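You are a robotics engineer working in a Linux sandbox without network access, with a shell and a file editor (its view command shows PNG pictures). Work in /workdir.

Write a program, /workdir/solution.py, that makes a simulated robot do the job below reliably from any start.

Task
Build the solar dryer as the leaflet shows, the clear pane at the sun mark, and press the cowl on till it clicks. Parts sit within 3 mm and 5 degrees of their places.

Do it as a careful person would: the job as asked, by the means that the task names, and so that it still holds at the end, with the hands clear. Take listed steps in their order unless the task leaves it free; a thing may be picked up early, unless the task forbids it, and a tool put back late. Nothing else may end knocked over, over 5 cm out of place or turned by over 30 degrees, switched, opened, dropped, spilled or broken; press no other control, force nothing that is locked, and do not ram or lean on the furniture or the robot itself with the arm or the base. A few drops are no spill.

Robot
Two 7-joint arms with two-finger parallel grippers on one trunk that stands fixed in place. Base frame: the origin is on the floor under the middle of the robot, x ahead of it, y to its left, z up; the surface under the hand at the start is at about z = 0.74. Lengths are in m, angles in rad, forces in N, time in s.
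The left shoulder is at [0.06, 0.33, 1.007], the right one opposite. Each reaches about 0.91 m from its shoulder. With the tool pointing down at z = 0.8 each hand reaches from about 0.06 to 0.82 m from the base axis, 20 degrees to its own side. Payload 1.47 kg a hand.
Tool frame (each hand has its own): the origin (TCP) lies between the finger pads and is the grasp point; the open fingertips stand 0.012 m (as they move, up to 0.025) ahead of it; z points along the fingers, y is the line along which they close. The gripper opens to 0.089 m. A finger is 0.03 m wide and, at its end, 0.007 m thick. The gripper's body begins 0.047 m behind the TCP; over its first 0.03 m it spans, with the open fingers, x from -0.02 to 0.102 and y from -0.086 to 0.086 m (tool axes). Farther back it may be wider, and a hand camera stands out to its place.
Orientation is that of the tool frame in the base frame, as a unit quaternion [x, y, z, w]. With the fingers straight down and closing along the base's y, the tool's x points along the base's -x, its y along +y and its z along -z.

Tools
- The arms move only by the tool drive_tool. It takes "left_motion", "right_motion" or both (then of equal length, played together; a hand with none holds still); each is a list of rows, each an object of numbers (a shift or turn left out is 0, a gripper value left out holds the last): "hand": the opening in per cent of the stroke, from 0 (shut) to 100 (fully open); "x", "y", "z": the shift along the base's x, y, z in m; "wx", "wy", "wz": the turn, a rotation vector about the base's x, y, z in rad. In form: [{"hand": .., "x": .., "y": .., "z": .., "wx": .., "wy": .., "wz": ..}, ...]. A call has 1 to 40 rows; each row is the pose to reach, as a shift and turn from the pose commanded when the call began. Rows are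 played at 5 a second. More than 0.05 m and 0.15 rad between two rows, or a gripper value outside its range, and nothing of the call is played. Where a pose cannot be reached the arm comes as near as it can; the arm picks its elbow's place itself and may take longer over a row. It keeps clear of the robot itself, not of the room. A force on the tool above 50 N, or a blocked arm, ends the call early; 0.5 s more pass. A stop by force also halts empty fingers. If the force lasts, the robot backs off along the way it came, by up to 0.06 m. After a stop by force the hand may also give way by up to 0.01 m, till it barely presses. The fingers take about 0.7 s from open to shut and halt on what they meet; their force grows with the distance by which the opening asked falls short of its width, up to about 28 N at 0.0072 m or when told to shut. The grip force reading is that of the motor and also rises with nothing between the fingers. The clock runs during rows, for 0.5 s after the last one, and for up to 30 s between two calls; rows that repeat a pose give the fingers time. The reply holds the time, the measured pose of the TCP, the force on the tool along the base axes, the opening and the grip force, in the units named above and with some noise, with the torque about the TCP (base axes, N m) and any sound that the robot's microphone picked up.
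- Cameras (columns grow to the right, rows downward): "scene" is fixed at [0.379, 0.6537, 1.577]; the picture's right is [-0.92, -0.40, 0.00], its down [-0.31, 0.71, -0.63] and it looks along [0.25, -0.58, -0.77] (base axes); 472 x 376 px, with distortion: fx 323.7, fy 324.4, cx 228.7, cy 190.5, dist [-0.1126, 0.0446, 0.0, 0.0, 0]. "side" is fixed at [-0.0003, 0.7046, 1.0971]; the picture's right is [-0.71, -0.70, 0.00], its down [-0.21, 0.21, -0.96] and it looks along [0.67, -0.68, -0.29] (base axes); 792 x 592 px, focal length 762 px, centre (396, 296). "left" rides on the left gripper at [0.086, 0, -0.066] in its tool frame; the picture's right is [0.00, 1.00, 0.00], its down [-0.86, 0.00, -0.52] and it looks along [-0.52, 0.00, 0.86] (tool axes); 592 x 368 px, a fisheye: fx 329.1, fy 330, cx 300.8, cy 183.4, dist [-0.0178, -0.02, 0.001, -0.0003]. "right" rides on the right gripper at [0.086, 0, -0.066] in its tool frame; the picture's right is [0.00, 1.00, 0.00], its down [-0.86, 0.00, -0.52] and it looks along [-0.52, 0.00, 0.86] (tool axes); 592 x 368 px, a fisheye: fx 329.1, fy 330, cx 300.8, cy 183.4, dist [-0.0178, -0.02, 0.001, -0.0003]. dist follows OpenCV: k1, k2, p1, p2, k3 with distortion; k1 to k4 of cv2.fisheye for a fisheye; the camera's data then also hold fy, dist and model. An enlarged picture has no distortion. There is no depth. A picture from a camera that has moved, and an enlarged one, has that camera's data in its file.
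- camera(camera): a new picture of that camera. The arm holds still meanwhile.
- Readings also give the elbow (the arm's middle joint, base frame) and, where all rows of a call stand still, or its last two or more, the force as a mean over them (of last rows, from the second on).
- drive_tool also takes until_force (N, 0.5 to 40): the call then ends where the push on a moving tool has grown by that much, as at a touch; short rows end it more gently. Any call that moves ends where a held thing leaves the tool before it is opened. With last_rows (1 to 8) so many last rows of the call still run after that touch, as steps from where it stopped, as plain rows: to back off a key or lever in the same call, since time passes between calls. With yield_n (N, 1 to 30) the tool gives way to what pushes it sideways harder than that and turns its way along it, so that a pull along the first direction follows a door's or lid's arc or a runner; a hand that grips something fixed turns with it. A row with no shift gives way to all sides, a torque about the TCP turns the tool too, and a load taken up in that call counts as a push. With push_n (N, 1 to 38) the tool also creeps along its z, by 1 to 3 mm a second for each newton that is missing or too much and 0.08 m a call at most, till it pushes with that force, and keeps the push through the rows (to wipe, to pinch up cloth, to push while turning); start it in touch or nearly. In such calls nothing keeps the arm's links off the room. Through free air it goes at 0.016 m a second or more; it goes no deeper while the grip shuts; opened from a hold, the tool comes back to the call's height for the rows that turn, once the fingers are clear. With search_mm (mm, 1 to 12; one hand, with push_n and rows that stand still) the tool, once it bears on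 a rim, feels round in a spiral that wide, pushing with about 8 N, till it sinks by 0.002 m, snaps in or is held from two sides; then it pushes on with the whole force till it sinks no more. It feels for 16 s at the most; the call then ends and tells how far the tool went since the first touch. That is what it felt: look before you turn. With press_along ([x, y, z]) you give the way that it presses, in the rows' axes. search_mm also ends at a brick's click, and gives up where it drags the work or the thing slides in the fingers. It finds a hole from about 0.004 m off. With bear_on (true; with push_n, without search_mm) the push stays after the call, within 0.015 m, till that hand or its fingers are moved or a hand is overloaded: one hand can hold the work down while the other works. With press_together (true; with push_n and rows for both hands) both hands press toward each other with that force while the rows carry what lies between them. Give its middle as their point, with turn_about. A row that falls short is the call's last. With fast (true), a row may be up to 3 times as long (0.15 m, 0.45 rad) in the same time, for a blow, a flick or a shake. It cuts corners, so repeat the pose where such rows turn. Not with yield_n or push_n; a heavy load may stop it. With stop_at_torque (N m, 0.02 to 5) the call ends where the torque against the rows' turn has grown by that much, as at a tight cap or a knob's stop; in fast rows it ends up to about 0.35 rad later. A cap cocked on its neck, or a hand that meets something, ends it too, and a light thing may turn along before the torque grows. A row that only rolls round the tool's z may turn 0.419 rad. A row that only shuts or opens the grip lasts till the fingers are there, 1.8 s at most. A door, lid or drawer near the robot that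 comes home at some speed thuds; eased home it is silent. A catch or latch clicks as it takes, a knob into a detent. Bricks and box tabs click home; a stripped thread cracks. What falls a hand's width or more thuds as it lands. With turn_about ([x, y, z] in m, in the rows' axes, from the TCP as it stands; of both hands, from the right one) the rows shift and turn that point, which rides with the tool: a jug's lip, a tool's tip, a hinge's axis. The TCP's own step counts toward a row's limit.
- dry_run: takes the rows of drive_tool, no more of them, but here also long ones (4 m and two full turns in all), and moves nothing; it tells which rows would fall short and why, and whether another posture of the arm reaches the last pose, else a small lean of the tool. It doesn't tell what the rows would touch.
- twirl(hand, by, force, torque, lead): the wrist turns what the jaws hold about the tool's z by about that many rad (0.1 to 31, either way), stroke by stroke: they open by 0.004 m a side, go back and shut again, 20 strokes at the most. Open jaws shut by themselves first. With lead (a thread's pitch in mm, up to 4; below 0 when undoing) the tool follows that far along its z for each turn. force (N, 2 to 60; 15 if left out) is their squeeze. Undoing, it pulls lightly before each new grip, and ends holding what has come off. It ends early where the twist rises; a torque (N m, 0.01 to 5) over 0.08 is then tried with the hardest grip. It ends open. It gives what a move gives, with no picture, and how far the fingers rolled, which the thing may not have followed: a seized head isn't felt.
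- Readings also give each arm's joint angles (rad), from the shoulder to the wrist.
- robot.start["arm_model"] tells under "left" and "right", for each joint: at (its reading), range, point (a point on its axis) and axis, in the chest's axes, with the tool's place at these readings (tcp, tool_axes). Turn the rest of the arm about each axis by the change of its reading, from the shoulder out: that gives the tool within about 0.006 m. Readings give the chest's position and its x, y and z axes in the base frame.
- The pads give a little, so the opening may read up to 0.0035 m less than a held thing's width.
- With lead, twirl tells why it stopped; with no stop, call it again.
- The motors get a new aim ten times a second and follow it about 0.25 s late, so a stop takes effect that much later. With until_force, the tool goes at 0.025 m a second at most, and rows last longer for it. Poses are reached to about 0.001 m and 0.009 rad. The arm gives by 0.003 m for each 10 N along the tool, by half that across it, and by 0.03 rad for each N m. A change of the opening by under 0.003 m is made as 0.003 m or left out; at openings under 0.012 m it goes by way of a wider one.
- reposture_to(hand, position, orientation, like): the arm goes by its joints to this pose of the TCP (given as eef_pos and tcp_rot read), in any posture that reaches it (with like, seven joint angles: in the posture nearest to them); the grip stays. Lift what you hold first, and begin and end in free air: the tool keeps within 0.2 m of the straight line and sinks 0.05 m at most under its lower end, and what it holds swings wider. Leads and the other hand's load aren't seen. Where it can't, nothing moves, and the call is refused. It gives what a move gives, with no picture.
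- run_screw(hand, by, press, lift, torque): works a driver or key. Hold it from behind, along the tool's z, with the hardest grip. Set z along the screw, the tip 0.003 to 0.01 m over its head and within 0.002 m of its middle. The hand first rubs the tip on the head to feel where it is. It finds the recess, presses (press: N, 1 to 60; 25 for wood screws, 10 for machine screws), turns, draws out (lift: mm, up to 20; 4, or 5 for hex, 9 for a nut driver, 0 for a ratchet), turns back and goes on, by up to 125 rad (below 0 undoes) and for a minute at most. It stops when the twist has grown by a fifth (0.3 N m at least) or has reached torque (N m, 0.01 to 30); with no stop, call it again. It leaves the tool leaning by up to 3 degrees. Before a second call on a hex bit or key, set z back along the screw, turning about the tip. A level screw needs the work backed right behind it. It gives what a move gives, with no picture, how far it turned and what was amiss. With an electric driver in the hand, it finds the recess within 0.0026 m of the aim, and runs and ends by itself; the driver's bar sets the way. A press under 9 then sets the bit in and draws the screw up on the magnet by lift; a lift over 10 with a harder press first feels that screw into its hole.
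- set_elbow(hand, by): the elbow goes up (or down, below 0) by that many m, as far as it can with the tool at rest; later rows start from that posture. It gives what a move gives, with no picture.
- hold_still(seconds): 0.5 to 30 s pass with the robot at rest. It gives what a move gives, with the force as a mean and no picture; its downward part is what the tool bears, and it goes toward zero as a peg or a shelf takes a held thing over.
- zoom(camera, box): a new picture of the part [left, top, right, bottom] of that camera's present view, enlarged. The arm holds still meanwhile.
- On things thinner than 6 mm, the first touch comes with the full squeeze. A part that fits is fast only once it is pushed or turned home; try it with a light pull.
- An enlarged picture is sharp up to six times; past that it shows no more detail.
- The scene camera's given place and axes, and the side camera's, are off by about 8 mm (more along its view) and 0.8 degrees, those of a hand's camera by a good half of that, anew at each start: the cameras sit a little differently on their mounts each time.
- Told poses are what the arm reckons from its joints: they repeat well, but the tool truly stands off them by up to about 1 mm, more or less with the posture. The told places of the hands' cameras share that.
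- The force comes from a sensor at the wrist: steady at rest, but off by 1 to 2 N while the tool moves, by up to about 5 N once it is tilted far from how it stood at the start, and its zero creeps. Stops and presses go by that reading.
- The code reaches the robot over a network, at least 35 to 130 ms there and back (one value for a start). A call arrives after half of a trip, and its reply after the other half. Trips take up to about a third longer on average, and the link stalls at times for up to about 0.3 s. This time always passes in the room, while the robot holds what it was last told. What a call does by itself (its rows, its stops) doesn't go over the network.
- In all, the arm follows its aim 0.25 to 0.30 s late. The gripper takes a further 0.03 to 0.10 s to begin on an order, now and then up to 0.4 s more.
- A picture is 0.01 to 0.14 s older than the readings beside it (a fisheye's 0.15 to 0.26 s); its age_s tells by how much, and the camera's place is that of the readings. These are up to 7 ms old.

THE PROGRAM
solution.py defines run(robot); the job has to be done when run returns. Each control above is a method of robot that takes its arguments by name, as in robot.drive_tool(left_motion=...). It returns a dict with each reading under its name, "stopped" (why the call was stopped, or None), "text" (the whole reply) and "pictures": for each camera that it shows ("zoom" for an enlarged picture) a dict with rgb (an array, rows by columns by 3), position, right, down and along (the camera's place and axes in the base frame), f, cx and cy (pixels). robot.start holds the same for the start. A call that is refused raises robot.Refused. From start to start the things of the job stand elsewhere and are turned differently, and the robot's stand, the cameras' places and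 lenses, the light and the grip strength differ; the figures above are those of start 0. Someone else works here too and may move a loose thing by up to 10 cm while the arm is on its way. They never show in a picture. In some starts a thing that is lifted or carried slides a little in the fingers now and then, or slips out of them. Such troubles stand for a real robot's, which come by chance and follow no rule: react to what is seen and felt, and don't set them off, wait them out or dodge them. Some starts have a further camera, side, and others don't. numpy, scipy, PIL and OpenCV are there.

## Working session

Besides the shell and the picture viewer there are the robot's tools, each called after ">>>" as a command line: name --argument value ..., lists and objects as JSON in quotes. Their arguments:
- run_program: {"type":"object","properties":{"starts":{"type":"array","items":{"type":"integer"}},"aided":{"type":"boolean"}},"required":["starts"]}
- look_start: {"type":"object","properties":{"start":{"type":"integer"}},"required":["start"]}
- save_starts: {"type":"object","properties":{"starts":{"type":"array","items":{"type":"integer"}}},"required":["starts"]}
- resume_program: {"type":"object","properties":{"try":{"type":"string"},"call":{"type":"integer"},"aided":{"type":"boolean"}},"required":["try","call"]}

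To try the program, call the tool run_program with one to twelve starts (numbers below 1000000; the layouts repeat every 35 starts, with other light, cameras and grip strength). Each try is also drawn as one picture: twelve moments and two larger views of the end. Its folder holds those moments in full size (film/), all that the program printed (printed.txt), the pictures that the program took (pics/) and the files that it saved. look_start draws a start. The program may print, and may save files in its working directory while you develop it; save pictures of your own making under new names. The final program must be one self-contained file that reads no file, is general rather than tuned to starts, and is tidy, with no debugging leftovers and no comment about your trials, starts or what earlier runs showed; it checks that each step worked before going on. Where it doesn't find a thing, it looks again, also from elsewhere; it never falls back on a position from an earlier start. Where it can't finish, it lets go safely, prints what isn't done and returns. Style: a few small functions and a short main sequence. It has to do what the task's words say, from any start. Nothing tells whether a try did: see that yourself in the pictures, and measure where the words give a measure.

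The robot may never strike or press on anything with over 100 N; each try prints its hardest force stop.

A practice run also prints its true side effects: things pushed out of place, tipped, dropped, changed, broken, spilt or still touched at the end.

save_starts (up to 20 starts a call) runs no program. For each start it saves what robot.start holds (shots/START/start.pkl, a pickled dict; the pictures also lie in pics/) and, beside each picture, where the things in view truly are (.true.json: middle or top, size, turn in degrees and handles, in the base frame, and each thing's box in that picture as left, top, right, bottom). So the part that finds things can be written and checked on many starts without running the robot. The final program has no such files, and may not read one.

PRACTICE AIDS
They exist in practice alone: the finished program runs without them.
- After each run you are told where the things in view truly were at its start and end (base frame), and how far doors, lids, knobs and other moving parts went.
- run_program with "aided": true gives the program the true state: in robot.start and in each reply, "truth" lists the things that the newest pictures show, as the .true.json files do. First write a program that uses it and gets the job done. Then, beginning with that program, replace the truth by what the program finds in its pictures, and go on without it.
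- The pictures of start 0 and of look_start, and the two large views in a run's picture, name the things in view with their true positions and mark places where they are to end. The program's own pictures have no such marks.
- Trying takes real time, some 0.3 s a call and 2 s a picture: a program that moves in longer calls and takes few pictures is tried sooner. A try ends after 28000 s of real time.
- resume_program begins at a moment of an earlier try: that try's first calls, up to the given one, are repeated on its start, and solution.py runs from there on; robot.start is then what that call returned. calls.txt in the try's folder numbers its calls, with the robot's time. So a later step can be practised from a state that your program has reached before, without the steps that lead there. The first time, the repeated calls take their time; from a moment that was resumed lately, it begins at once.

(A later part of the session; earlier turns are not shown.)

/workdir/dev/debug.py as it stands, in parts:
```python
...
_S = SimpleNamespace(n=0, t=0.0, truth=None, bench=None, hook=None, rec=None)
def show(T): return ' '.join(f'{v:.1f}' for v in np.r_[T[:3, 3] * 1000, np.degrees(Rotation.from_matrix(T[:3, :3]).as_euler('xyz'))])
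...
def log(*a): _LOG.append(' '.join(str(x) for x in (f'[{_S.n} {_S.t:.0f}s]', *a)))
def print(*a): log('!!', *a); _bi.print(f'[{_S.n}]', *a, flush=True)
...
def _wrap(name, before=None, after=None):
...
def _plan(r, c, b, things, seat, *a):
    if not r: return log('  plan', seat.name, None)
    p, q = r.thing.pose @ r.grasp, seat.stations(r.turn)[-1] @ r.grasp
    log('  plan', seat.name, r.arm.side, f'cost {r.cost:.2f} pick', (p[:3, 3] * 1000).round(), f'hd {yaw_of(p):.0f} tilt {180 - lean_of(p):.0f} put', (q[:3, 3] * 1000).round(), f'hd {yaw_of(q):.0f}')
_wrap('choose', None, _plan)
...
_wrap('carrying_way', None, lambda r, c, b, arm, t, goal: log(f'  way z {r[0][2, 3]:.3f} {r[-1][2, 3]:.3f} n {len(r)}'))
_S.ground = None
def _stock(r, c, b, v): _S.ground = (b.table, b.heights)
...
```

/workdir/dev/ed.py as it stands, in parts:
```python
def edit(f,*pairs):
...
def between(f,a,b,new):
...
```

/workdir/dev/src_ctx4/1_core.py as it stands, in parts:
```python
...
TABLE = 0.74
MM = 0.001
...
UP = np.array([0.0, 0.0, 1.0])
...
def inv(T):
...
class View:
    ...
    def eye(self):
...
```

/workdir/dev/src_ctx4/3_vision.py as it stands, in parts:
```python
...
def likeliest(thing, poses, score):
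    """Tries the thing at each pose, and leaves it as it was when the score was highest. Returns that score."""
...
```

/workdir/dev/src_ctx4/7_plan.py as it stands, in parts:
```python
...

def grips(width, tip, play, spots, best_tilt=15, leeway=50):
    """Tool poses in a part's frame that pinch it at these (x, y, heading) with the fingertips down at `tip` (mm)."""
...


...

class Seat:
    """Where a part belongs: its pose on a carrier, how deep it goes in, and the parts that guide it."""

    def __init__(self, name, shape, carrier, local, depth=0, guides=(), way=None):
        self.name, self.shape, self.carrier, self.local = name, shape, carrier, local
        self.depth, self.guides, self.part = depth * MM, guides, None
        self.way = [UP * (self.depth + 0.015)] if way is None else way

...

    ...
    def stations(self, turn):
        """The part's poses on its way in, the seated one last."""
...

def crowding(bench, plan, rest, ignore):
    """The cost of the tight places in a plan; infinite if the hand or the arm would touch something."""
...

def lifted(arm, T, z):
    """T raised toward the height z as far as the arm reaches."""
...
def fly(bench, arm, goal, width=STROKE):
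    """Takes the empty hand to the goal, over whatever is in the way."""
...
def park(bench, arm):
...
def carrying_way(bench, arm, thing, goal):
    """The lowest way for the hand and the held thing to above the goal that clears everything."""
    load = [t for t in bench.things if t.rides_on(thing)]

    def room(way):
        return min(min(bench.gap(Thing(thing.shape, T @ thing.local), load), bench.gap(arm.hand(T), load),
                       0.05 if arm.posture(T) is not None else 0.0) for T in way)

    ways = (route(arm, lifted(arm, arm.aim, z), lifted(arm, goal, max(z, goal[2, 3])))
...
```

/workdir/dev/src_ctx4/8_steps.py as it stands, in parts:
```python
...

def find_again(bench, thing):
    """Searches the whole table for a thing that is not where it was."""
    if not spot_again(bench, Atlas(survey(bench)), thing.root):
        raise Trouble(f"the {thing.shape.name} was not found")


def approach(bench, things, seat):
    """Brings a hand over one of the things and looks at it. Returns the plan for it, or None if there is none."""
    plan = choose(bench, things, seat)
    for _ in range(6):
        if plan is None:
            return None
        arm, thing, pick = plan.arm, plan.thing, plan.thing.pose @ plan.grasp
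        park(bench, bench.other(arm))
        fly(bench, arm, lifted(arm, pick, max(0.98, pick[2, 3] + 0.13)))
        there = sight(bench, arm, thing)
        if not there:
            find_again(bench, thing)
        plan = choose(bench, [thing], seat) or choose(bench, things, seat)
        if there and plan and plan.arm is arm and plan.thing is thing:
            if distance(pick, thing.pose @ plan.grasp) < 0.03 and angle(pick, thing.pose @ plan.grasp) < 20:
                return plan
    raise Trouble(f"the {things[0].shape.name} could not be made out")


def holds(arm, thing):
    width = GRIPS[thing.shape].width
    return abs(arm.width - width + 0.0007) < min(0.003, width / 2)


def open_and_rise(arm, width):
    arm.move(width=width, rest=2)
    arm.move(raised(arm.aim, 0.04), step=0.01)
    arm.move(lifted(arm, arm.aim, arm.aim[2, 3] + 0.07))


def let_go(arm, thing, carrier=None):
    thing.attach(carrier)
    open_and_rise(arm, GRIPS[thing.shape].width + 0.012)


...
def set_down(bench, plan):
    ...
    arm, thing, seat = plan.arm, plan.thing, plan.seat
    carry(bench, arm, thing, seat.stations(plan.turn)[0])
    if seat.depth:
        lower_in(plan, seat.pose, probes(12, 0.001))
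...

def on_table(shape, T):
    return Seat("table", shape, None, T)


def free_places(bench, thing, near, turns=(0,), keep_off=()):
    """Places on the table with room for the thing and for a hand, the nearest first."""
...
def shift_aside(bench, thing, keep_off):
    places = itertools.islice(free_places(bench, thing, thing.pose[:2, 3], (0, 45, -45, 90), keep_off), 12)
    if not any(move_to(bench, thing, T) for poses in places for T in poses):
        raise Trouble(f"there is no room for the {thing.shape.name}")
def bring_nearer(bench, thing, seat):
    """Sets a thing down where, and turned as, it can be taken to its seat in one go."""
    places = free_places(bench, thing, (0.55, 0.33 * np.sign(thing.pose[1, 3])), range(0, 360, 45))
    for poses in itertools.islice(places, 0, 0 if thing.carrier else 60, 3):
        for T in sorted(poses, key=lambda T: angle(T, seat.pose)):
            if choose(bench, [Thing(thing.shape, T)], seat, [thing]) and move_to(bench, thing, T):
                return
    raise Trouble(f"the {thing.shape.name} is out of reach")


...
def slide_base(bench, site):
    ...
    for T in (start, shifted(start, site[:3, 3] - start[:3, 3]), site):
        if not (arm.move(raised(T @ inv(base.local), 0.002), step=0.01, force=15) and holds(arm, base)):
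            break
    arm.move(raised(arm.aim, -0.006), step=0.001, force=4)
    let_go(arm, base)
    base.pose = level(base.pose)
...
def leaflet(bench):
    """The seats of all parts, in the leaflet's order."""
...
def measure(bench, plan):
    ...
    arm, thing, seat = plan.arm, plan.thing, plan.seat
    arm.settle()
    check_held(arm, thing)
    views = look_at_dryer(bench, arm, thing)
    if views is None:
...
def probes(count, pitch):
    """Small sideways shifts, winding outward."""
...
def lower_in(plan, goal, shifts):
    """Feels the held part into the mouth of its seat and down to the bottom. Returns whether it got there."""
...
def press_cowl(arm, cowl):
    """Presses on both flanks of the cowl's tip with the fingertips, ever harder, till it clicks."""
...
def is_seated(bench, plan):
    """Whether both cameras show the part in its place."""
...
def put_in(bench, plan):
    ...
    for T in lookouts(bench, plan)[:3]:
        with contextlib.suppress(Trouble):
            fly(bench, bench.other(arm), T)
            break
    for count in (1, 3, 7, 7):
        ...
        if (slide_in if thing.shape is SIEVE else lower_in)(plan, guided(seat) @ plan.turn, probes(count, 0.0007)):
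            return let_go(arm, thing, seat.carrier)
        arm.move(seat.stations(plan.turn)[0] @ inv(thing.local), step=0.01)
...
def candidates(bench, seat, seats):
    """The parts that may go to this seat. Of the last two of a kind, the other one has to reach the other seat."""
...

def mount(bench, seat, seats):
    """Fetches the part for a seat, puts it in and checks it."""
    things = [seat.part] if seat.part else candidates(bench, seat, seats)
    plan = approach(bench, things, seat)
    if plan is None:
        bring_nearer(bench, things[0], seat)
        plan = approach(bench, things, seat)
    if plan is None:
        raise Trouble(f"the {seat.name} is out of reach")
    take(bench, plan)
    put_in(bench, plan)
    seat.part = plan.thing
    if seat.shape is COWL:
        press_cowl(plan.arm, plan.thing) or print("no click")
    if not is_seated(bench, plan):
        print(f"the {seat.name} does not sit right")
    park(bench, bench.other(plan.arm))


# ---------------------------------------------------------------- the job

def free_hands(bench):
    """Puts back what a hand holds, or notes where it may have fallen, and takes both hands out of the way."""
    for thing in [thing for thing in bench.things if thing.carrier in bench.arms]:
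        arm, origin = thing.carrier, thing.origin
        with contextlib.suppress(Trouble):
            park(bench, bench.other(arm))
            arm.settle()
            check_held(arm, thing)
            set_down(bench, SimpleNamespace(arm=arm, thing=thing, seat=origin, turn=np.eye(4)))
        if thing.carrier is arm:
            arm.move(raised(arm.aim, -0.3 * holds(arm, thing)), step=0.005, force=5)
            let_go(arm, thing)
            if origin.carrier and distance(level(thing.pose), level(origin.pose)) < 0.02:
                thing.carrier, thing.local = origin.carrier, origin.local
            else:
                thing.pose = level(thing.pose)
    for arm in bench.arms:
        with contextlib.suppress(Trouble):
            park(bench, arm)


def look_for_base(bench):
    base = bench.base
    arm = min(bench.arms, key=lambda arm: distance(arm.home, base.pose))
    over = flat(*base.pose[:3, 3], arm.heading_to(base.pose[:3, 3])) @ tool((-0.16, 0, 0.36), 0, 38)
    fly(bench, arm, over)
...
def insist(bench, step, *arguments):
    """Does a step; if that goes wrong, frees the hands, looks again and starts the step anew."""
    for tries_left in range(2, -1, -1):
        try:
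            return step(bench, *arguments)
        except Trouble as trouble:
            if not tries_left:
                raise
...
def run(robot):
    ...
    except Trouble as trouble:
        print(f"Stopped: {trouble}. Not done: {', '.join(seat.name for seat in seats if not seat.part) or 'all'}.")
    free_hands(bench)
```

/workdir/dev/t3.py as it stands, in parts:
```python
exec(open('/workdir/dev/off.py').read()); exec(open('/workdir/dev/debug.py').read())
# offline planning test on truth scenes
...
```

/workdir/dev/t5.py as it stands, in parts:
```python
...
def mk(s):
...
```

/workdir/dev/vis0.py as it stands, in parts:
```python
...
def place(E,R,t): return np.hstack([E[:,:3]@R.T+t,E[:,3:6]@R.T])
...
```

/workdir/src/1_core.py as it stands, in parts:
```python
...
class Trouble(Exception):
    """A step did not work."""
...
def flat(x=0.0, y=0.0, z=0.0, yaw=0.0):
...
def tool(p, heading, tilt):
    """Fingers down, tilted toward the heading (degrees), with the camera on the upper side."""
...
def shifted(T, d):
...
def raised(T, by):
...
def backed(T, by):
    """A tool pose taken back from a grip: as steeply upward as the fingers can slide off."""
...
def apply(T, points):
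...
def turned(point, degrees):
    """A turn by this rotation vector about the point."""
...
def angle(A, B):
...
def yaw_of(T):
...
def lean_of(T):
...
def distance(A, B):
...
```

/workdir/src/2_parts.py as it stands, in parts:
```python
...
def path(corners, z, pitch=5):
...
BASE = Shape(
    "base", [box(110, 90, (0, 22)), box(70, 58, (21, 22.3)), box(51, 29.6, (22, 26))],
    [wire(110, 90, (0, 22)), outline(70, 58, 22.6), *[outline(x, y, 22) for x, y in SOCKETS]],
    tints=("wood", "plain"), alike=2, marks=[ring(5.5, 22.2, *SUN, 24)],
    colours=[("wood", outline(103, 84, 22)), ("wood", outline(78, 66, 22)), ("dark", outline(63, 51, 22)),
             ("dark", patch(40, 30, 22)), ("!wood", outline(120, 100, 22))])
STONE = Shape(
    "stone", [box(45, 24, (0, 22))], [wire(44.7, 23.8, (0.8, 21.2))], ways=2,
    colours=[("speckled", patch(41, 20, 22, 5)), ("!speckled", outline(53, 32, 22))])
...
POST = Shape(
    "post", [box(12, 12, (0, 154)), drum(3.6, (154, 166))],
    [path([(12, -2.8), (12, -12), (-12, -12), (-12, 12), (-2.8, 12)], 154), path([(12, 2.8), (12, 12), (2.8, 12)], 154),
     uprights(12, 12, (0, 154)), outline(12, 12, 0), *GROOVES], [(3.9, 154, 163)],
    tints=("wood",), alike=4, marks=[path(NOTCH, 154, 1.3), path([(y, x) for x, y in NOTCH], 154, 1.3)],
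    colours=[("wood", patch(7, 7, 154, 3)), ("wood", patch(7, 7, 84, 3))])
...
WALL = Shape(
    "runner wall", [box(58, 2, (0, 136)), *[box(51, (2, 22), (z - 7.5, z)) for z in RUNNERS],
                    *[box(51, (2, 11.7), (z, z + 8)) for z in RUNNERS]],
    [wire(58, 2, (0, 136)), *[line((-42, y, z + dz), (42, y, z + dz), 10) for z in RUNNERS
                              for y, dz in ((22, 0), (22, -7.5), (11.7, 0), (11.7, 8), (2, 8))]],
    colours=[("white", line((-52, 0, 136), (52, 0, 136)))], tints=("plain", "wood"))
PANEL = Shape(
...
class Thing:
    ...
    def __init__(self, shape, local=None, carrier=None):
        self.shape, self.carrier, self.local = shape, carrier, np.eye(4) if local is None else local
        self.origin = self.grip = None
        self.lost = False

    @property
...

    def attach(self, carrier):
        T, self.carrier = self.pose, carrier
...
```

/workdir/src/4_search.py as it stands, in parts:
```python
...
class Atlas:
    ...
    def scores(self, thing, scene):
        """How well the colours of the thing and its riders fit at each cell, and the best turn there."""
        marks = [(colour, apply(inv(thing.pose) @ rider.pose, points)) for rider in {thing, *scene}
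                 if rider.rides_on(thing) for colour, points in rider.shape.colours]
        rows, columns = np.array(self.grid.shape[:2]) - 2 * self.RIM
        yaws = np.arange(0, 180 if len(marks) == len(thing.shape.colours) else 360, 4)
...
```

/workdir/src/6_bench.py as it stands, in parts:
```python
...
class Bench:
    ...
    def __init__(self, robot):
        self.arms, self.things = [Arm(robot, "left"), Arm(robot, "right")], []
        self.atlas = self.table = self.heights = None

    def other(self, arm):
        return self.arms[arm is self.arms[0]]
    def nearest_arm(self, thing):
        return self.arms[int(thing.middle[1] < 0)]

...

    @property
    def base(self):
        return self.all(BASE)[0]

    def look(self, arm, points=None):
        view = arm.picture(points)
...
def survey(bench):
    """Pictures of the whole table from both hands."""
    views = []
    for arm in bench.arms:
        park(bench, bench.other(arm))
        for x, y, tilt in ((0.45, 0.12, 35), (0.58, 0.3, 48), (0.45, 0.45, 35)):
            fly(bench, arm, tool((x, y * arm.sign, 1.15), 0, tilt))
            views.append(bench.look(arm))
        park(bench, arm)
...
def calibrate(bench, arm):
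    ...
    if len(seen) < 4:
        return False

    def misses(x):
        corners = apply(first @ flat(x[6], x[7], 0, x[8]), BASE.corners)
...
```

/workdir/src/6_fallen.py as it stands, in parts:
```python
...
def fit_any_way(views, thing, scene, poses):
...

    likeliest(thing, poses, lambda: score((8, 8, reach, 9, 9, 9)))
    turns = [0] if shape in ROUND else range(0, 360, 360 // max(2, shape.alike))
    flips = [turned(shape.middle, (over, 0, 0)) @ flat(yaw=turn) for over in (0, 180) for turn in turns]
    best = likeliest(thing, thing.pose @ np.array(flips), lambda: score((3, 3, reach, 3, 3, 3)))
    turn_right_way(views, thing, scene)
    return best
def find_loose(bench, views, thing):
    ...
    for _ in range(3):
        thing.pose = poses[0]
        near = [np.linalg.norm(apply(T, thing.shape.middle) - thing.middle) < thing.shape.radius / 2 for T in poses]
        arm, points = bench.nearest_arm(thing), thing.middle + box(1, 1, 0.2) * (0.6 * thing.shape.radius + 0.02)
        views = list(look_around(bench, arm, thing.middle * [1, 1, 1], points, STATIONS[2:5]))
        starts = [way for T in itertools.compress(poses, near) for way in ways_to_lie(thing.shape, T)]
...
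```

```bash
cd /workdir && python - <<'E'
import sys; sys.path.insert(0,'dev')
from ed import *
edit('2_parts.py','''        self.origin = self.grip = None
        self.lost = False
''','''        self.origin = self.grip = self.width = None
''','''    def attach(self, carrier):''','''    @property
    def lost(self):
        return self.pose[2, 3] < TABLE / 2

    def attach(self, carrier):''')
edit('6_fallen.py','''    likeliest(thing, poses, lambda: score((8, 8, reach, 9, 9, 9)))
    turns = [0] if shape in ROUND else range(0, 360, 360 // max(2, shape.alike))
    flips = [turned(shape.middle, (over, 0, 0)) @ flat(yaw=turn) for over in (0, 180) for turn in turns]
    best = likeliest(thing, thing.pose @ np.array(flips), lambda: score((3, 3, reach, 3, 3, 3)))
''','''    best = likeliest(thing, poses, lambda: score((8, 8, reach, 9, 9, 9)))
    if shape not in ROUND:
        flips = [thing.pose @ turned(shape.middle, (over, 0, 0)) @ flat(yaw=turn)
                 for over in (0, 180) for turn in range(0, 360, 360 // max(2, shape.alike))]
        best = likeliest(thing, flips, lambda: score((3, 3, reach, 3, 3, 3)))
''','''        thing.pose = poses[0]
''','''        thing.pose = poses[0]
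''','thing.middle * [1, 1, 1]','thing.middle','''            break
    return False
''','''            break
    thing.pose = flat()
    return False
''')
between('7_plan.py','def grips(','class Seat:','''def pinch(width, play, T, cost):
    """A grip on a part of this width (mm), with the ends of the pads at T in the part's frame."""
    return SimpleNamespace(width=width * MM, opening=(width + play) * MM, cost=cost,
                           pose=T @ flat(z=0.008 - fingertip(width * MM)))


def from_above(width, tip, play, spots, best_tilt=15, leeway=50, frame=np.eye(4)):
    """Grips at these (x, y, heading), with the fingertips down at the height `tip` (mm)."""
    grips = []
    for (x, y, heading), tilt in itertools.product(spots, (0, 10, 18, 26, 34, 42, 50)):
        z = tip + 16 * np.sin(np.radians(tilt)) + 8 * np.cos(np.radians(tilt))
        T = frame @ tool(np.array([x, y, z]) * MM, heading, tilt)
        grips.append(pinch(width, play, T, ((tilt - best_tilt) / leeway) ** 2))
    return grips


def from_aside(width, x, z, step, tilts, cost=0.0):
    """Grips from the side or from below, at headings a step apart and with the camera either way."""
    return [pinch(width, 20, flat(yaw=heading) @ tool((-x * MM, 0, z * MM), 0, tilt) @ flat(yaw=roll), cost)
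            for heading, tilt, roll in itertools.product(range(0, 360, step), tilts, (0, 180))]


def around(step):
    return [(0, 0, heading) for heading in range(0, 360, step)]


def by_other_edges(half_width):
    return from_aside(4, half_width - 16, 118, 180, (60, 90)) + from_aside(4, 0, 14, 180, (140, 160, 180))


GRIPS = {
    BASE: from_above(59.2, 22.6, 9, around(180), best_tilt=0, leeway=10), STONE: from_above(48, 6, 20, around(180)),
    POST: from_above(24, 116, 14, around(90)), PANE: from_above(4.6, 110, 22, around(180)),
    WALL: from_above(4, 104, 22, around(180)), PANEL: from_above(4, 104, 22, around(180)),
    SIEVE: from_above(10, 5, 18, [(x * turn, y, 90 - 90 * turn) for y in (-51.2, 51.2) for turn in (1, -1)
                                  for x in (0, 15)]),
    ROOF: from_above(46, 8, 20, around(15)), PIPE: from_above(34, 32, 20, around(18)),
    COWL: from_above(50, 10, 20, around(18)), THERMOMETER: from_above(38, 29.5, 20, around(15))}
SPARE_GRIPS = {
    POST: [grip for z, cost in ((70, 0), (35, 0.2), (125, 0.6))
           for grip in from_aside(24, 0, z, 90, (60, 75, 90, 105, 120), cost)],
    WALL: by_other_edges(58) + from_above(7.5, 13, 14, around(180), frame=pose((0, 0, 0.04), (-np.pi / 2, 0, 0))),
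    PANEL: by_other_edges(78), PANE: by_other_edges(78),
    SIEVE: from_above(10, 5, 18, [(x, 0, heading) for x in (-66.7, 66.7) for heading in (90, 270)]),
    PIPE: from_aside(34, 0, 12, 18, (75, 90, 110, 135)), COWL: from_aside(42, 0, 4, 18, (90, 115, 140, 165)),
    THERMOMETER: from_aside(5, 0, 6, 18, (90, 120, 145, 170))}


''')
edit('7_plan.py','self.depth, self.guides, self.part = depth * MM, guides, None','self.depth, self.guides, self.part, self.done = depth * MM, guides, None, False')
between('7_plan.py','def crowding(','def lifted(','''def plans_for(arm, thing, grip, seat):
    """The plans to take a thing with this grip, unless a hand has it, and to bring it to the seat, if there is one.

    Each lists the poses and openings that the hand goes through, with the carrier that it may come close to there."""
    pick, cost, taking = thing.pose @ grip.pose, grip.cost, []
    if not isinstance(thing.carrier, Arm):
        lift = 0.03 if thing.shape is BASE else 0.05 if thing.shape is STONE else max(0.1, thing.shape.height)
        elsewhere = np.linalg.norm((arm.pose - pick)[:2, 3]) > 0.1 or angle(arm.pose, pick) > 13
        cost += arm.strain(pick, raised(pick, lift)) + 0.15 * elsewhere
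        taking = [(backed(pick, by), grip.opening, thing.carrier) for by in (0, 0.04, 0.1)]
    if seat is None:
        yield SimpleNamespace(arm=arm, thing=thing, grip=grip, seat=None, poses=taking,
                              cost=cost + bool(taking) * (2 - lean_of(pick) / 90) ** 2)
    for turn in seat.turns() if seat and cost < np.inf else []:
        first, *_, put = [T @ grip.pose for T in seat.stations(turn)]
        putting = [(put, grip.width + 0.012), (raised(first, 0.05), grip.width), (first, grip.width)]
        turning = bool(taking) * abs(arm.wrist_yaw(put) - arm.wrist_yaw(pick)) / 900
        yield SimpleNamespace(arm=arm, thing=thing, grip=grip, seat=seat, turn=turn,
                              poses=taking + [(T, width, seat.carrier) for T, width in putting],
                              cost=cost + turning + arm.strain(put, first, raised(first, 0.03)))


def crowding(bench, plan, ignore=()):
    """The cost of the tight places in a plan; infinite if the hand or the arm would touch something."""
    arm, other, cost = plan.arm, bench.other(plan.arm), 0.0
    parked = other.limbs(other.posture(other.home))
    for T, width, carrier in plan.poses:
        gap = min(bench.gap(arm.hand(T, width), [plan.thing, carrier, *ignore]),
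                  bench.arm_gap(arm, arm.posture(T), parked) if arm.posture(T) is not None else 0.05)
        if gap < 0.001:
            return np.inf
        cost = max(cost, ramp(gap, 0.012, 0.0))
    return cost


def cheapest(plans, further_cost, limit=4):
    """The plan that costs least, or None. The further cost is only worked out for those that may win."""
    best = None
    for plan in sorted(plans, key=lambda plan: plan.cost):
        if plan.cost >= limit:
            break
        plan.cost += further_cost(plan)
        if plan.cost < limit:
            best, limit = plan, plan.cost
    return best


def choose(bench, things, seat, ignore=()):
    """The best plan to bring one of these things to the seat or, with no seat, to get hold of it in any way."""
    plans = []
    for thing in things:
        grips = GRIPS[thing.shape] + ([] if seat else SPARE_GRIPS.get(thing.shape, []))
        holds = itertools.product(bench.arms, grips)
        if thing.carrier in bench.arms:
            holds = [(thing.carrier, SimpleNamespace(**vars(thing.grip) | {"pose": inv(thing.local)}))]
        plans += [plan for arm, grip in holds for plan in plans_for(arm, thing, grip, seat)]
    return cheapest(plans, lambda plan: crowding(bench, plan, ignore))


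def meeting_cost(plan, point):
    """Finds how the held thing is best turned at this point for the plan's hand to take it over."""
    thing, taker, giver = plan.thing, plan.arm, plan.thing.carrier
    held, taken = inv(thing.local), plan.grip.pose
    if held[:3, 2] @ taken[:3, 2] > 0.35 or min(
            giver.hand(held @ flat(z=-back), thing.grip.opening).gap(taker.hand(taken @ flat(z=-by), plan.grip.opening))
            for back, by in ((0, 0), (0.03, 0), (0, 0.03))) < 0.006:
        return np.inf
    across = Rotation.align_vectors([0, taker.sign, 0], (held - taken)[:3, 2])[0].as_rotvec()
    options = [(np.inf, None)]
    for roll in np.radians(range(0, 360, 30)):
        T = pose(point, (0, roll, 0)) @ pose(w=across) @ pose(-thing.shape.middle)
        if max((T @ held)[2, 2], (T @ taken)[2, 2]) < 0.15:
            options.append((giver.strain(T @ held) + taker.strain(T @ taken, T @ taken @ flat(z=-0.09)), T))
    cost, plan.place = min(options, key=lambda each: each[0])
    return cost


def choose_meeting(bench, thing, seat):
    """The best plan for the other hand to take the held thing over: with a grip that serves the seat, if it can."""
    taker, others = bench.other(thing.carrier), [other for other in bench.things if other is not thing]
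    point = (bench.base.pose[0, 3], 0, max(other.corners[:, 2].max() for other in others) + 0.16)
    for grips, goal in ((GRIPS[thing.shape], seat), (SPARE_GRIPS.get(thing.shape, []), None), (GRIPS[thing.shape], None)):
        plans = [plan for grip in grips for plan in plans_for(taker, thing, grip, goal)]
        best = cheapest(plans, lambda plan: meeting_cost(plan, point) + crowding(bench, plan), 3)
        if best:
            return best
    raise Trouble(f"the {thing.shape.name} cannot be handed over")


''')
edit('7_plan.py','''    load = [t for t in bench.things if t.rides_on(thing)]

    def room(way):
        return min(min(bench.gap(Thing(thing.shape, T @ thing.local), load), bench.gap(arm.hand(T), load),
                       0.05 if arm.posture(T) is not None else 0.0) for T in way)
''','''    sag = 0.04 if thing.shape is SIEVE else 0.02

    def room(way):
        return min(min(bench.gap(Thing(thing.shape, T @ thing.local), [thing]),
                       bench.gap(Thing(thing.shape, raised(T, -sag) @ thing.local), [thing]) + 0.01,
                       bench.gap(arm.hand(T), [thing]), 0.05 if arm.posture(T) is not None else 0.0) for T in way)
''','''that clears everything."""''','''that clears everything, sagging or not."""''')
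edit('6_bench.py','''        for x, y, tilt in ((0.45, 0.12, 35), (0.58, 0.3, 48), (0.45, 0.45, 35)):
            fly(bench, arm, tool((x, y * arm.sign, 1.15), 0, tilt))
''','''        for x, y, tilt in ((0.45, 0.12, 35), (0.58, 0.3, 48), (0.45, 0.45, 35)):
            fly(bench, arm, tool((x + aside, (y - 2 * aside) * arm.sign, 1.15), 0, tilt))
''','''    """Pictures of the whole table from both hands."""
    views = []
''','''    """Pictures of the whole table from both hands, each time from somewhat different places."""
    views, aside = [], next(bench.asides)
''','''        self.atlas = self.table = self.heights = None
''','''        self.atlas = self.table = self.heights = None
        self.asides = itertools.cycle((0, 0.03, 0.06))
''')
edit('4_search.py','''        marks = [(colour, apply(inv(thing.pose) @ rider.pose, points)) for rider in {thing, *scene}
                 if rider.rides_on(thing) for colour, points in rider.shape.colours]
''','''        riders = [rider for rider in {thing, *scene} if rider.rides_on(thing)]
        roofs = [rider for rider in riders if rider.shape is ROOF]
        marks = [(colour, apply(inv(thing.pose) @ rider.pose, points))
                 for rider in roofs or riders for colour, points in rider.shape.colours]
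''')

between('8_steps.py','def find_again(','def on_table(','''def find_again(bench, thing):
    """Searches the whole table for a thing that is not where it was."""
    views, root, last = survey(bench), thing.root, thing.root.pose
    if root.shape in (BASE, RACK, STAND):
        if spot_again(bench, Atlas(views), root) < 0.15:
            root.pose = last
            raise Trouble(f"the {root.shape.name} was not found")
        if thing is root or distance(last, root.pose) > 0.005 or angle(last, root.pose) > 3:
            return
    thing.attach(None)
    if not find_loose(bench, views, thing):
        raise Trouble(f"the {thing.shape.name} was not found")


def approach(bench, things, seat):
    """Brings a hand over one of the things and looks at it. Returns the plan, with no seat if that is too far."""
    for thing in things:
        if thing.lost:
            find_again(bench, thing)
    plan = choose(bench, things, seat) or choose(bench, things, None)
    for _ in range(6):
        if plan is None:
            raise Trouble(f"the {things[0].shape.name} is out of reach")
        arm, thing, pick = plan.arm, plan.thing, plan.thing.pose @ plan.grip.pose
        park(bench, bench.other(arm))
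        fly(bench, arm, lifted(arm, backed(pick, 0.06), max(0.98, pick[2, 3] + 0.13)))
        there = sight(bench, arm, thing)
        if not there:
            find_again(bench, thing)
        plan = choose(bench, [thing], seat) or choose(bench, things, seat) or choose(bench, [thing], None)
        if there and plan and plan.arm is arm and plan.thing is thing:
            if distance(pick, thing.pose @ plan.grip.pose) < 0.03 and angle(pick, thing.pose @ plan.grip.pose) < 20:
                return plan
    raise Trouble(f"the {things[0].shape.name} could not be made out")


def holds(arm, grip):
    return abs(arm.width - grip.width + 0.0007) < min(0.003, grip.width / 2)


def check_held(thing):
    """The opening tells whether the thing is still there, and whether it has tipped between the pads."""
    before, thing.width = thing.width, thing.carrier.width
    if not holds(thing.carrier, thing.grip):
        raise Trouble(f"the {thing.shape.name} slipped out")
    if thing.width > before + 0.0003:
        raise Trouble(f"the {thing.shape.name} hangs askew")


def note_held(plan):
    thing = plan.thing
    thing.carrier, thing.local, thing.grip, thing.width = plan.arm, inv(plan.grip.pose), plan.grip, plan.arm.width


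def open_and_rise(arm, width):
    arm.move(width=width, rest=2)
    arm.move(backed(arm.aim, 0.04), step=0.01)
    arm.move(lifted(arm, arm.aim, arm.aim[2, 3] + 0.07))


def let_go(thing, carrier=None):
    arm = thing.carrier
    thing.attach(carrier)
    open_and_rise(arm, thing.grip.width + 0.012)


def close_on(bench, plan):
    """Comes down on the thing, with a last look from close by, and grips it. Returns the load on the empty hand."""
    arm, thing, grip = plan.arm, plan.thing, plan.grip
    seen = thing.pose @ grip.pose
    arm.move(lifted(arm, backed(seen, 0.06), arm.aim[2, 3]), width=grip.opening)
    arm.move(backed(seen, 0.06), step=0.03, rest=2)
    unloaded, there = arm.load, inspect(bench, arm, thing, 0.2)
    pick = thing.pose @ grip.pose
    if not there or angle(seen, pick) > 15:
        thing.pose = seen @ inv(grip.pose) if not there else thing.pose
        raise Trouble(f"the {thing.shape.name} has moved")
    if arm.move(pick, step=0.005, force=7) or distance(arm.pose, pick) < 0.002:
        if thing.shape is BASE:
            arm.move(raised(arm.aim, -0.007), step=0.001, force=4)
            arm.move(raised(arm.aim, fingertip(grip.width) - fingertip(grip.opening) + 0.0005))
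        arm.move(width=0, rest=4)
    if not holds(arm, grip):
        open_and_rise(arm, grip.opening)
        raise Trouble(f"the {thing.shape.name} was not gripped")
    if thing.stands or thing.carrier and not thing.origin:
        thing.origin = Seat("place", thing.shape, thing.carrier, thing.local, 16 if thing.carrier else 0)
    note_held(plan)
    return unloaded


def draw_out(arm, thing, unloaded):
    """Lifts the held part out of its slot. It is set upright first, or the holder would jam on it and come along."""
    waist = thing.pose @ flat(z=0.008)
    for lean in (0, 2, -2, 0):
        upright = flat(*waist[:3, 3], yaw_of(waist)) @ pose(w=(np.radians(lean), 0, 0)) @ flat(z=-0.008)
        arm.move(upright @ inv(thing.local), step=0.003)
        arm.move(raised(arm.aim, 0.021), step=0.003, rest=3)
        if arm.load - unloaded < 2.4:
            return
        arm.move(raised(arm.aim, -0.021), step=0.003)
    let_go(thing, thing.origin.carrier)
    raise Trouble(f"the {thing.shape.name} is stuck")


def take(bench, plan):
    """Grips the thing and lifts it clear of the table, of its slot, or of a seat that it did not sit right in."""
    arm, thing, seat, holder = plan.arm, plan.thing, plan.seat, plan.thing.carrier
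    unloaded, pick = close_on(bench, plan), arm.aim
    if holder and holder.shape in (RACK, STAND):
        draw_out(arm, thing, unloaded)
    elif seat and seat.carrier and distance(thing.pose, seat.pose) < (0.09 if thing.shape is SIEVE else 0.01):
        for offset in seat.way[::-1]:
            arm.move(shifted(pick, seat.pose[:3, :3] @ offset), step=0.005)
    else:
        arm.move(backed(pick, 0.02), step=0.005)
    check_held(thing)


def hand_over(bench, thing, seat):
    """Passes the held thing to the other hand, unless a look at it shows that it lies otherwise than was thought."""
    plan = choose_meeting(bench, thing, seat)
    giver, taker, grip = thing.carrier, plan.arm, plan.grip
    park(bench, taker)
    giver.move(lifted(giver, giver.aim, apply(plan.place, thing.shape.middle)[2]), step=0.03)
    check_held(thing)
    if not (giver.swing(plan.place @ inv(thing.local)) and taker.swing(plan.place @ grip.pose @ flat(z=-0.09))):
        raise Trouble("the hands did not meet")
    check_held(thing)
    if fit_any_way([bench.look(arm, thing.corners) for arm in bench.arms], thing, bench.things, [thing.pose]) < 0.25:
        raise Trouble(f"the {thing.shape.name} was not seen in the hand")
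    if angle(plan.place, thing.pose) > 15:
        return
    pick = thing.pose @ grip.pose
    taker.move(pick @ flat(z=-0.05), width=grip.opening, rest=2)
    if taker.move(pick, step=0.005, force=7):
        taker.move(width=0, rest=4)
    taken, leaving = holds(taker, grip), (taker, grip.opening)
    if taken:
        leaving = giver, thing.grip.opening
        note_held(plan)
    leaving[0].move(width=leaving[1], rest=3)
    leaving[0].move(leaving[0].aim @ flat(z=-0.09), step=0.015)
    park(bench, leaving[0])
    check_held(thing)
    thing.carrier.swing(tool(thing.carrier.pose[:3, 3] + UP * 0.05, 0, 15))


def carry(bench, thing, goal):
    """Takes the held thing to the pose `goal`, and comes down on it by feel."""
    arm, goal = thing.carrier, goal @ inv(thing.local)
    way = carrying_way(bench, arm, thing, goal)
    for T in [*way[:-1:12], way[-1]]:
        there = arm.move(T, step=0.03)
        check_held(thing)
        if not (there or arm.swing(T)):
            raise Trouble(f"the {thing.shape.name} was not carried through")
    arm.lag = np.zeros(3)
    if arm.aim[2, 3] > goal[2, 3] + 0.06:
        arm.move(raised(goal, 0.05), step=0.025)
        check_held(thing)
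    if not arm.move(goal, step=0.005, force=6):
        check_held(thing)
        arm.move(raised(arm.aim, 0.015))


def set_down(bench, plan):
    """Puts the held thing on the table, or back into the slot that it came from."""
    arm, thing, seat = plan.arm, plan.thing, plan.seat
    carry(bench, thing, seat.stations(plan.turn)[0])
    if not seat.depth:
        arm.move(raised(arm.aim, -0.04), step=0.002, force=4)
    elif not lower_in(plan, seat.pose @ plan.turn, probes(12, 0.001)):
        raise Trouble(f"the {thing.shape.name} did not go into its slot")
    check_held(thing)
    let_go(thing, seat.carrier)
    thing.pose = seat.pose @ plan.turn


def move_to(bench, thing, seat):
    """Moves a thing to another place. Returns whether a hand could do that."""
    plan = choose(bench, [thing], seat) and approach(bench, [thing], seat)
    if not (plan and plan.seat):
        return False
    take(bench, plan)
    set_down(bench, plan)
    return True


''')
between('8_steps.py','def on_table(','def free_places(','''def on_table(shape, T):
    return Seat("table", shape, None, T)


''')
edit('8_steps.py','if not any(move_to(bench, thing, T) for','if not any(move_to(bench, thing, on_table(thing.shape, T)) for',
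'''can be taken to its seat in one go."""''','''can be taken to its seat in one go. Returns whether it did."""''',
'itertools.islice(places, 0, 0 if thing.carrier else 60, 3)','itertools.islice(places, 0, 60 if thing.stands and thing.shape is not THERMOMETER else 0, 3)',
'''            if choose(bench, [Thing(thing.shape, T)], seat, [thing]) and move_to(bench, thing, T):
                return
    raise Trouble(f"the {thing.shape.name} is out of reach")
''','''            if choose(bench, [Thing(thing.shape, T)], seat, [thing]) and move_to(bench, thing, on_table(thing.shape, T)):
                return True
    return False


def fetch(bench, things, seat):
    """Gets one of the things into a hand, gripped so that it can go to the seat. Returns the plan for that."""
    plan = approach(bench, things, seat)
    thing = plan.thing
    if not plan.seat and bring_nearer(bench, thing, seat):
        plan = approach(bench, [thing], seat)
    seat.part = thing
    take(bench, plan)
    for _ in range(6):
        if plan and plan.seat:
            return plan
        hand_over(bench, thing, seat)
        plan = choose(bench, [thing], seat)
    raise Trouble(f"the {thing.shape.name} could not be gripped the right way")
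''',
'''    if plan is None:
        raise Trouble("the base is out of reach")''','''    if not plan.seat:
        raise Trouble("the base is out of reach")''',
'and holds(arm, base)):','and holds(arm, plan.grip)):','let_go(arm, base)','let_go(base)',
'''    arm.settle()
    check_held(arm, thing)
    views =''','''    arm.settle()
    check_held(thing)
    views =''','    carry(bench, arm, thing, seat.stations(plan.turn)[0])\n    for T in lookouts','    carry(bench, thing, seat.stations(plan.turn)[0])\n    for T in lookouts',
'return let_go(arm, thing, seat.carrier)','return let_go(thing, seat.carrier)')
between('8_steps.py','def mount(','def look_for_base(','''def mount(bench, seat, seats):
    """Fetches the part for a seat, puts it in and checks it."""
    plan = fetch(bench, [seat.part] if seat.part else candidates(bench, seat, seats), seat)
    put_in(bench, plan)
    if seat.shape is COWL:
        seat.done = press_cowl(plan.arm, plan.thing)
    else:
        seat.done = is_seated(bench, plan)
    park(bench, bench.other(plan.arm))
    if not seat.done:
        raise Trouble(f"the {seat.name} does not sit right")


# ---------------------------------------------------------------- the job

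def put_away(bench, thing):
    """Sets a held thing down where it came from or on a free place. Returns whether it did."""
    places = itertools.islice(free_places(bench, thing, thing.middle[:2]), 8)
    for seat in [thing.origin] * bool(thing.origin) + [on_table(thing.shape, T) for T, in places]:
        with contextlib.suppress(Trouble):
            plan = holds(thing.carrier, thing.grip) and choose(bench, [thing], seat)
            if plan:
                set_down(bench, plan)
                return True
    return False


def free_hands(bench):
    """Puts away what a hand holds, and takes both hands out of the way."""
    for thing in [thing for thing in bench.things if thing.carrier in bench.arms]:
        arm = thing.carrier
        with contextlib.suppress(Trouble):
            park(bench, bench.other(arm))
        arm.settle()
        if not put_away(bench, thing):
            arm.move(raised(arm.aim, -0.5 * holds(arm, thing.grip)), step=0.005, force=5)
            let_go(thing)
            thing.pose = flat()
    for arm in bench.arms:
        with contextlib.suppress(Trouble):
            park(bench, arm)


''')
edit('8_steps.py','for tries_left in range(2, -1, -1):','for tries_left in range(5, -1, -1):','if not seat.part) or','if not seat.done) or',
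'''            with contextlib.suppress(Trouble):
                look_for_base(bench)
''','''            with contextlib.suppress(Trouble):
                look_for_base(bench)
''','''        try:
            return step(bench, *arguments)
''','''        try:
            for thing in bench.things:
                if thing.lost:
                    find_again(bench, thing)
            return step(bench, *arguments)
''','''    for thing in things:
        if thing.lost:
            find_again(bench, thing)
    plan = choose(bench, things, seat) or choose(bench, things, None)''','''    plan = choose(bench, things, seat) or choose(bench, things, None)''',
'''    arm = min(bench.arms, key=lambda arm: distance(arm.home, base.pose))
''','''    arm = bench.nearest_arm(base)
''')
edit('/workdir/dev/debug.py',"""    if not r: return log('  plan', seat.name, None)
    p, q = r.thing.pose @ r.grasp, seat.stations(r.turn)[-1] @ r.grasp
    log('  plan', seat.name,""","""    if not r: return log('  plan', seat and seat.name, None)
    p = r.thing.pose @ r.grip.pose; q = seat.stations(r.turn)[-1] @ r.grip.pose if seat else p
    log('  plan', seat and seat.name,""",
"_S.ground = None","""def _truth(t):
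    c = [x for x in _S.truth or [] if t.shape.name.split()[-1] in x['name']]
    m = t.corners.mean(0)
    return min(([(np.array(x['centre']) * 1000).round(), 'tilt', x['tilt'], 'yaw', x['yaw']] for x in c), key=lambda x: np.linalg.norm(x[0] - m * 1000), default='?')
_wrap('hunt', None, lambda r, c, b, v, t: log('  hunt', t.shape.name, [v_.n for v_ in v], *[f'{s:.2f} {(apply(T, t.shape.middle) * 1000).round()}' for s, T in r[:4]]))
_wrap('find_loose', None, lambda r, c, b, v, t: log('  FOUND', t.shape.name, r, (t.corners.mean(0) * 1000).round(), f'lean {lean_of(t.pose):.0f} yaw {yaw_of(t.pose):.0f} truth', *_truth(t)))
_wrap('choose_meeting', None, lambda r, c, b, t, s: log('  meet', r.arm.side, 'seat', bool(r.seat), f'cost {r.cost:.2f}', show(r.place), 'grip', show(r.grip.pose)))
_wrap('hand_over', None, lambda r, c, b, t, s: log('  HANDED to', t.carrier.side, t.carrier.width))
_S.ground = None""")
E
dev/build.sh && cat > dev/t10.py <<'E'
exec(open('/workdir/dev/t5.py').read().split("if __name__")[0])
# offline: plan the recovery of parts lying in some way
def sim(s,shape,lean,yaw,xy,roll=0):
    b=mk(s); b.base.pose=flat(.52,-.03,TABLE,-90); seats=leaflet(b)
    b.things=[t for t in b.things if t.root is b.base or t.shape is shape or t.root.shape in(RACK,STAND) or t.shape is ROOF or b.base.gap(t)>0.02]
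    for seat in seats:
        t=[t for t in b.all(seat.shape) if t not in [e.part for e in seats]]
        if seat.shape is shape: t=t[0]; break
        if t: t=t[0]; t.carrier=seat.carrier; t.local=seat.local; seat.part=t
    t.carrier=None; T=flat(*xy,0,yaw)@pose(w=(np.radians(lean),0,0))@flat(yaw=roll); T[2,3]=TABLE-apply(T,shape.points)[:,2].min(); t.pose=T
    t0=time.time(); p=choose(b,[t],seat) or choose(b,[t],None)
    out=[shape.name,lean,yaw]
    if not p: return print(*out,'no pick')
    out+=[f'pick {p.arm.side[0]} {p.cost:.2f} z={p.grip.pose[2,3]*1000:.0f} tilt {180-lean_of(t.pose@p.grip.pose):.0f}']
    for _ in range(4):
        t.carrier,t.local,t.grip=p.arm,inv(p.grip.pose),p.grip
        if p.seat: out+=['OK']; break
        try: p=choose_meeting(b,t,seat)
        except Trouble as e: out+=[str(e)]; break
        G=p.place@p.grip.pose; H=p.place@inv(t.local)
        out+=[f'-> {p.arm.side[0]} {p.cost:.2f} q5/6/7 {np.degrees(t.carrier.posture(H)[4:]).round()} {np.degrees(p.arm.posture(G)[4:]).round()}']
    print(*out,f'{time.time()-t0:.0f}s',flush=True)
for a in [(THERMOMETER,180,0),(THERMOMETER,180,130),(THERMOMETER,59,0),(THERMOMETER,59,90),(THERMOMETER,59,-90),(POST,90,0),(POST,90,90),(POST,90,-90),(PIPE,90,0),(PIPE,90,-90),(COWL,157,0),(COWL,95,90),(COWL,95,-90),(WALL,90,0),(WALL,90,90),(PANEL,40,0)]:
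    sim(4,a[0],a[1],a[2],(.5,-.36))
E
python dev/t10.py
```

```text
2009 solution.py
thermometer 180 0 pick r 0.16 z=-12 tilt 10 -> l 0.08 q5/6/7 [106.  74. 109.] [108.  71. -45.] OK 3s
thermometer 180 130 pick r 0.16 z=-12 tilt 10 -> l 0.07 q5/6/7 [ 98.  90. -52.] [ 99.  87. -95.] OK 3s
thermometer 59 0 pick r 1.27 z=59 tilt 38 OK 1s
thermometer 59 90 pick r 1.17 z=59 tilt 38 OK 1s
thermometer 59 -90 pick r 1.95 z=58 tilt 37 OK 0s
post 90 0 pick r 0.18 z=75 tilt 15 -> l 0.60 q5/6/7 [ 39.  63. -83.] [38. 70. 99.] OK 1s
post 90 90 pick r 0.37 z=35 tilt 0 -> l 0.00 q5/6/7 [ 53.  49. -87.] [48. 58. -8.] OK 0s
post 90 -90 pick r 0.18 z=65 tilt 15 -> l 0.00 q5/6/7 [66. 44. 79.] [ 61.  51. -22.] OK 0s
pipe 90 0 pick r 0.73 z=61 tilt 40 OK 6s
pipe 90 -90 pick r 0.19 z=12 tilt 18 -> l 0.00 q5/6/7 [59. 70. 86.] [ 58.  72. -90.] OK 4s
cowl 157 0 pick r 0.16 z=-12 tilt 10 -> l 0.00 q5/6/7 [104.  86.  20.] [107.  83. -51.] OK 6s
cowl 95 90 pick r 0.67 z=37 tilt 45 OK 1s
cowl 95 -90 pick r 0.20 z=-3 tilt 20 -> l 0.00 q5/6/7 [73. 51. 71.] [ 72.  49. -45.] OK 5s
runner wall 90 0 pick r 0.27 z=40 tilt 0 -> l 0.83 q5/6/7 [133.  22.  45.] [138.  19.  51.] OK 0s
runner wall 90 90 pick r 0.17 z=40 tilt 10 -> l 0.38 q5/6/7 [50. 90.  5.] [  50.   94. -151.] OK 0s
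black panel 40 0 pick r 0.26 z=133 tilt 43 OK 0s
```

```bash
cd /workdir; ls; wc -l src/*.py solution.py; cat dev/build.sh; ls runs 2>/dev/null | tail -5; ls dev
```

```text
dev
pics
runs
shots
solution.py
src
start0
   143 src/1_core.py
   253 src/2_parts.py
   121 src/3_vision.py
   108 src/4_search.py
   184 src/5_arm.py
   171 src/6_bench.py
   122 src/6_fallen.py
   247 src/7_plan.py
   558 src/8_steps.py
  2009 solution.py
  3916 total
#!/bin/bash
cd /workdir; cat src/[1-9]_*.py > solution.py
if [ "$1" != final ]; then cat dev/debug.py >> solution.py; [ -n "$1" ] && cat "$1" >> solution.py; fi
python -c "import ast;ast.parse(open('/workdir/solution.py').read())" && python -m pyflakes solution.py 2>/dev/null; wc -l solution.py
018_start5
018_start6
018_start7
018_start8
018_start9
all.txt
build.sh
c.py
cal0.py
cal1.py
debug.py
ed.py
exp_collect.py
eyes.pkl
fix_base.npy
fix_rbase.npy
kin.py
l.sh
l0.png
l1.png
l2.png
leaf.py
lib0.py
m.py
m2.png
meas1.py
meas2.py
mont.py
o1.txt
o2.txt
off.py
p.py
r5.py
scenes0.png
scenes1.png
src_ctx3
src_ctx4
t1.py
t10.py
t2.py
t3.py
t4.py
t5.py
t6.py
t7.py
t8.py
t9.py
tab.py
v.py
v0.png
v1.png
vis0.py
```

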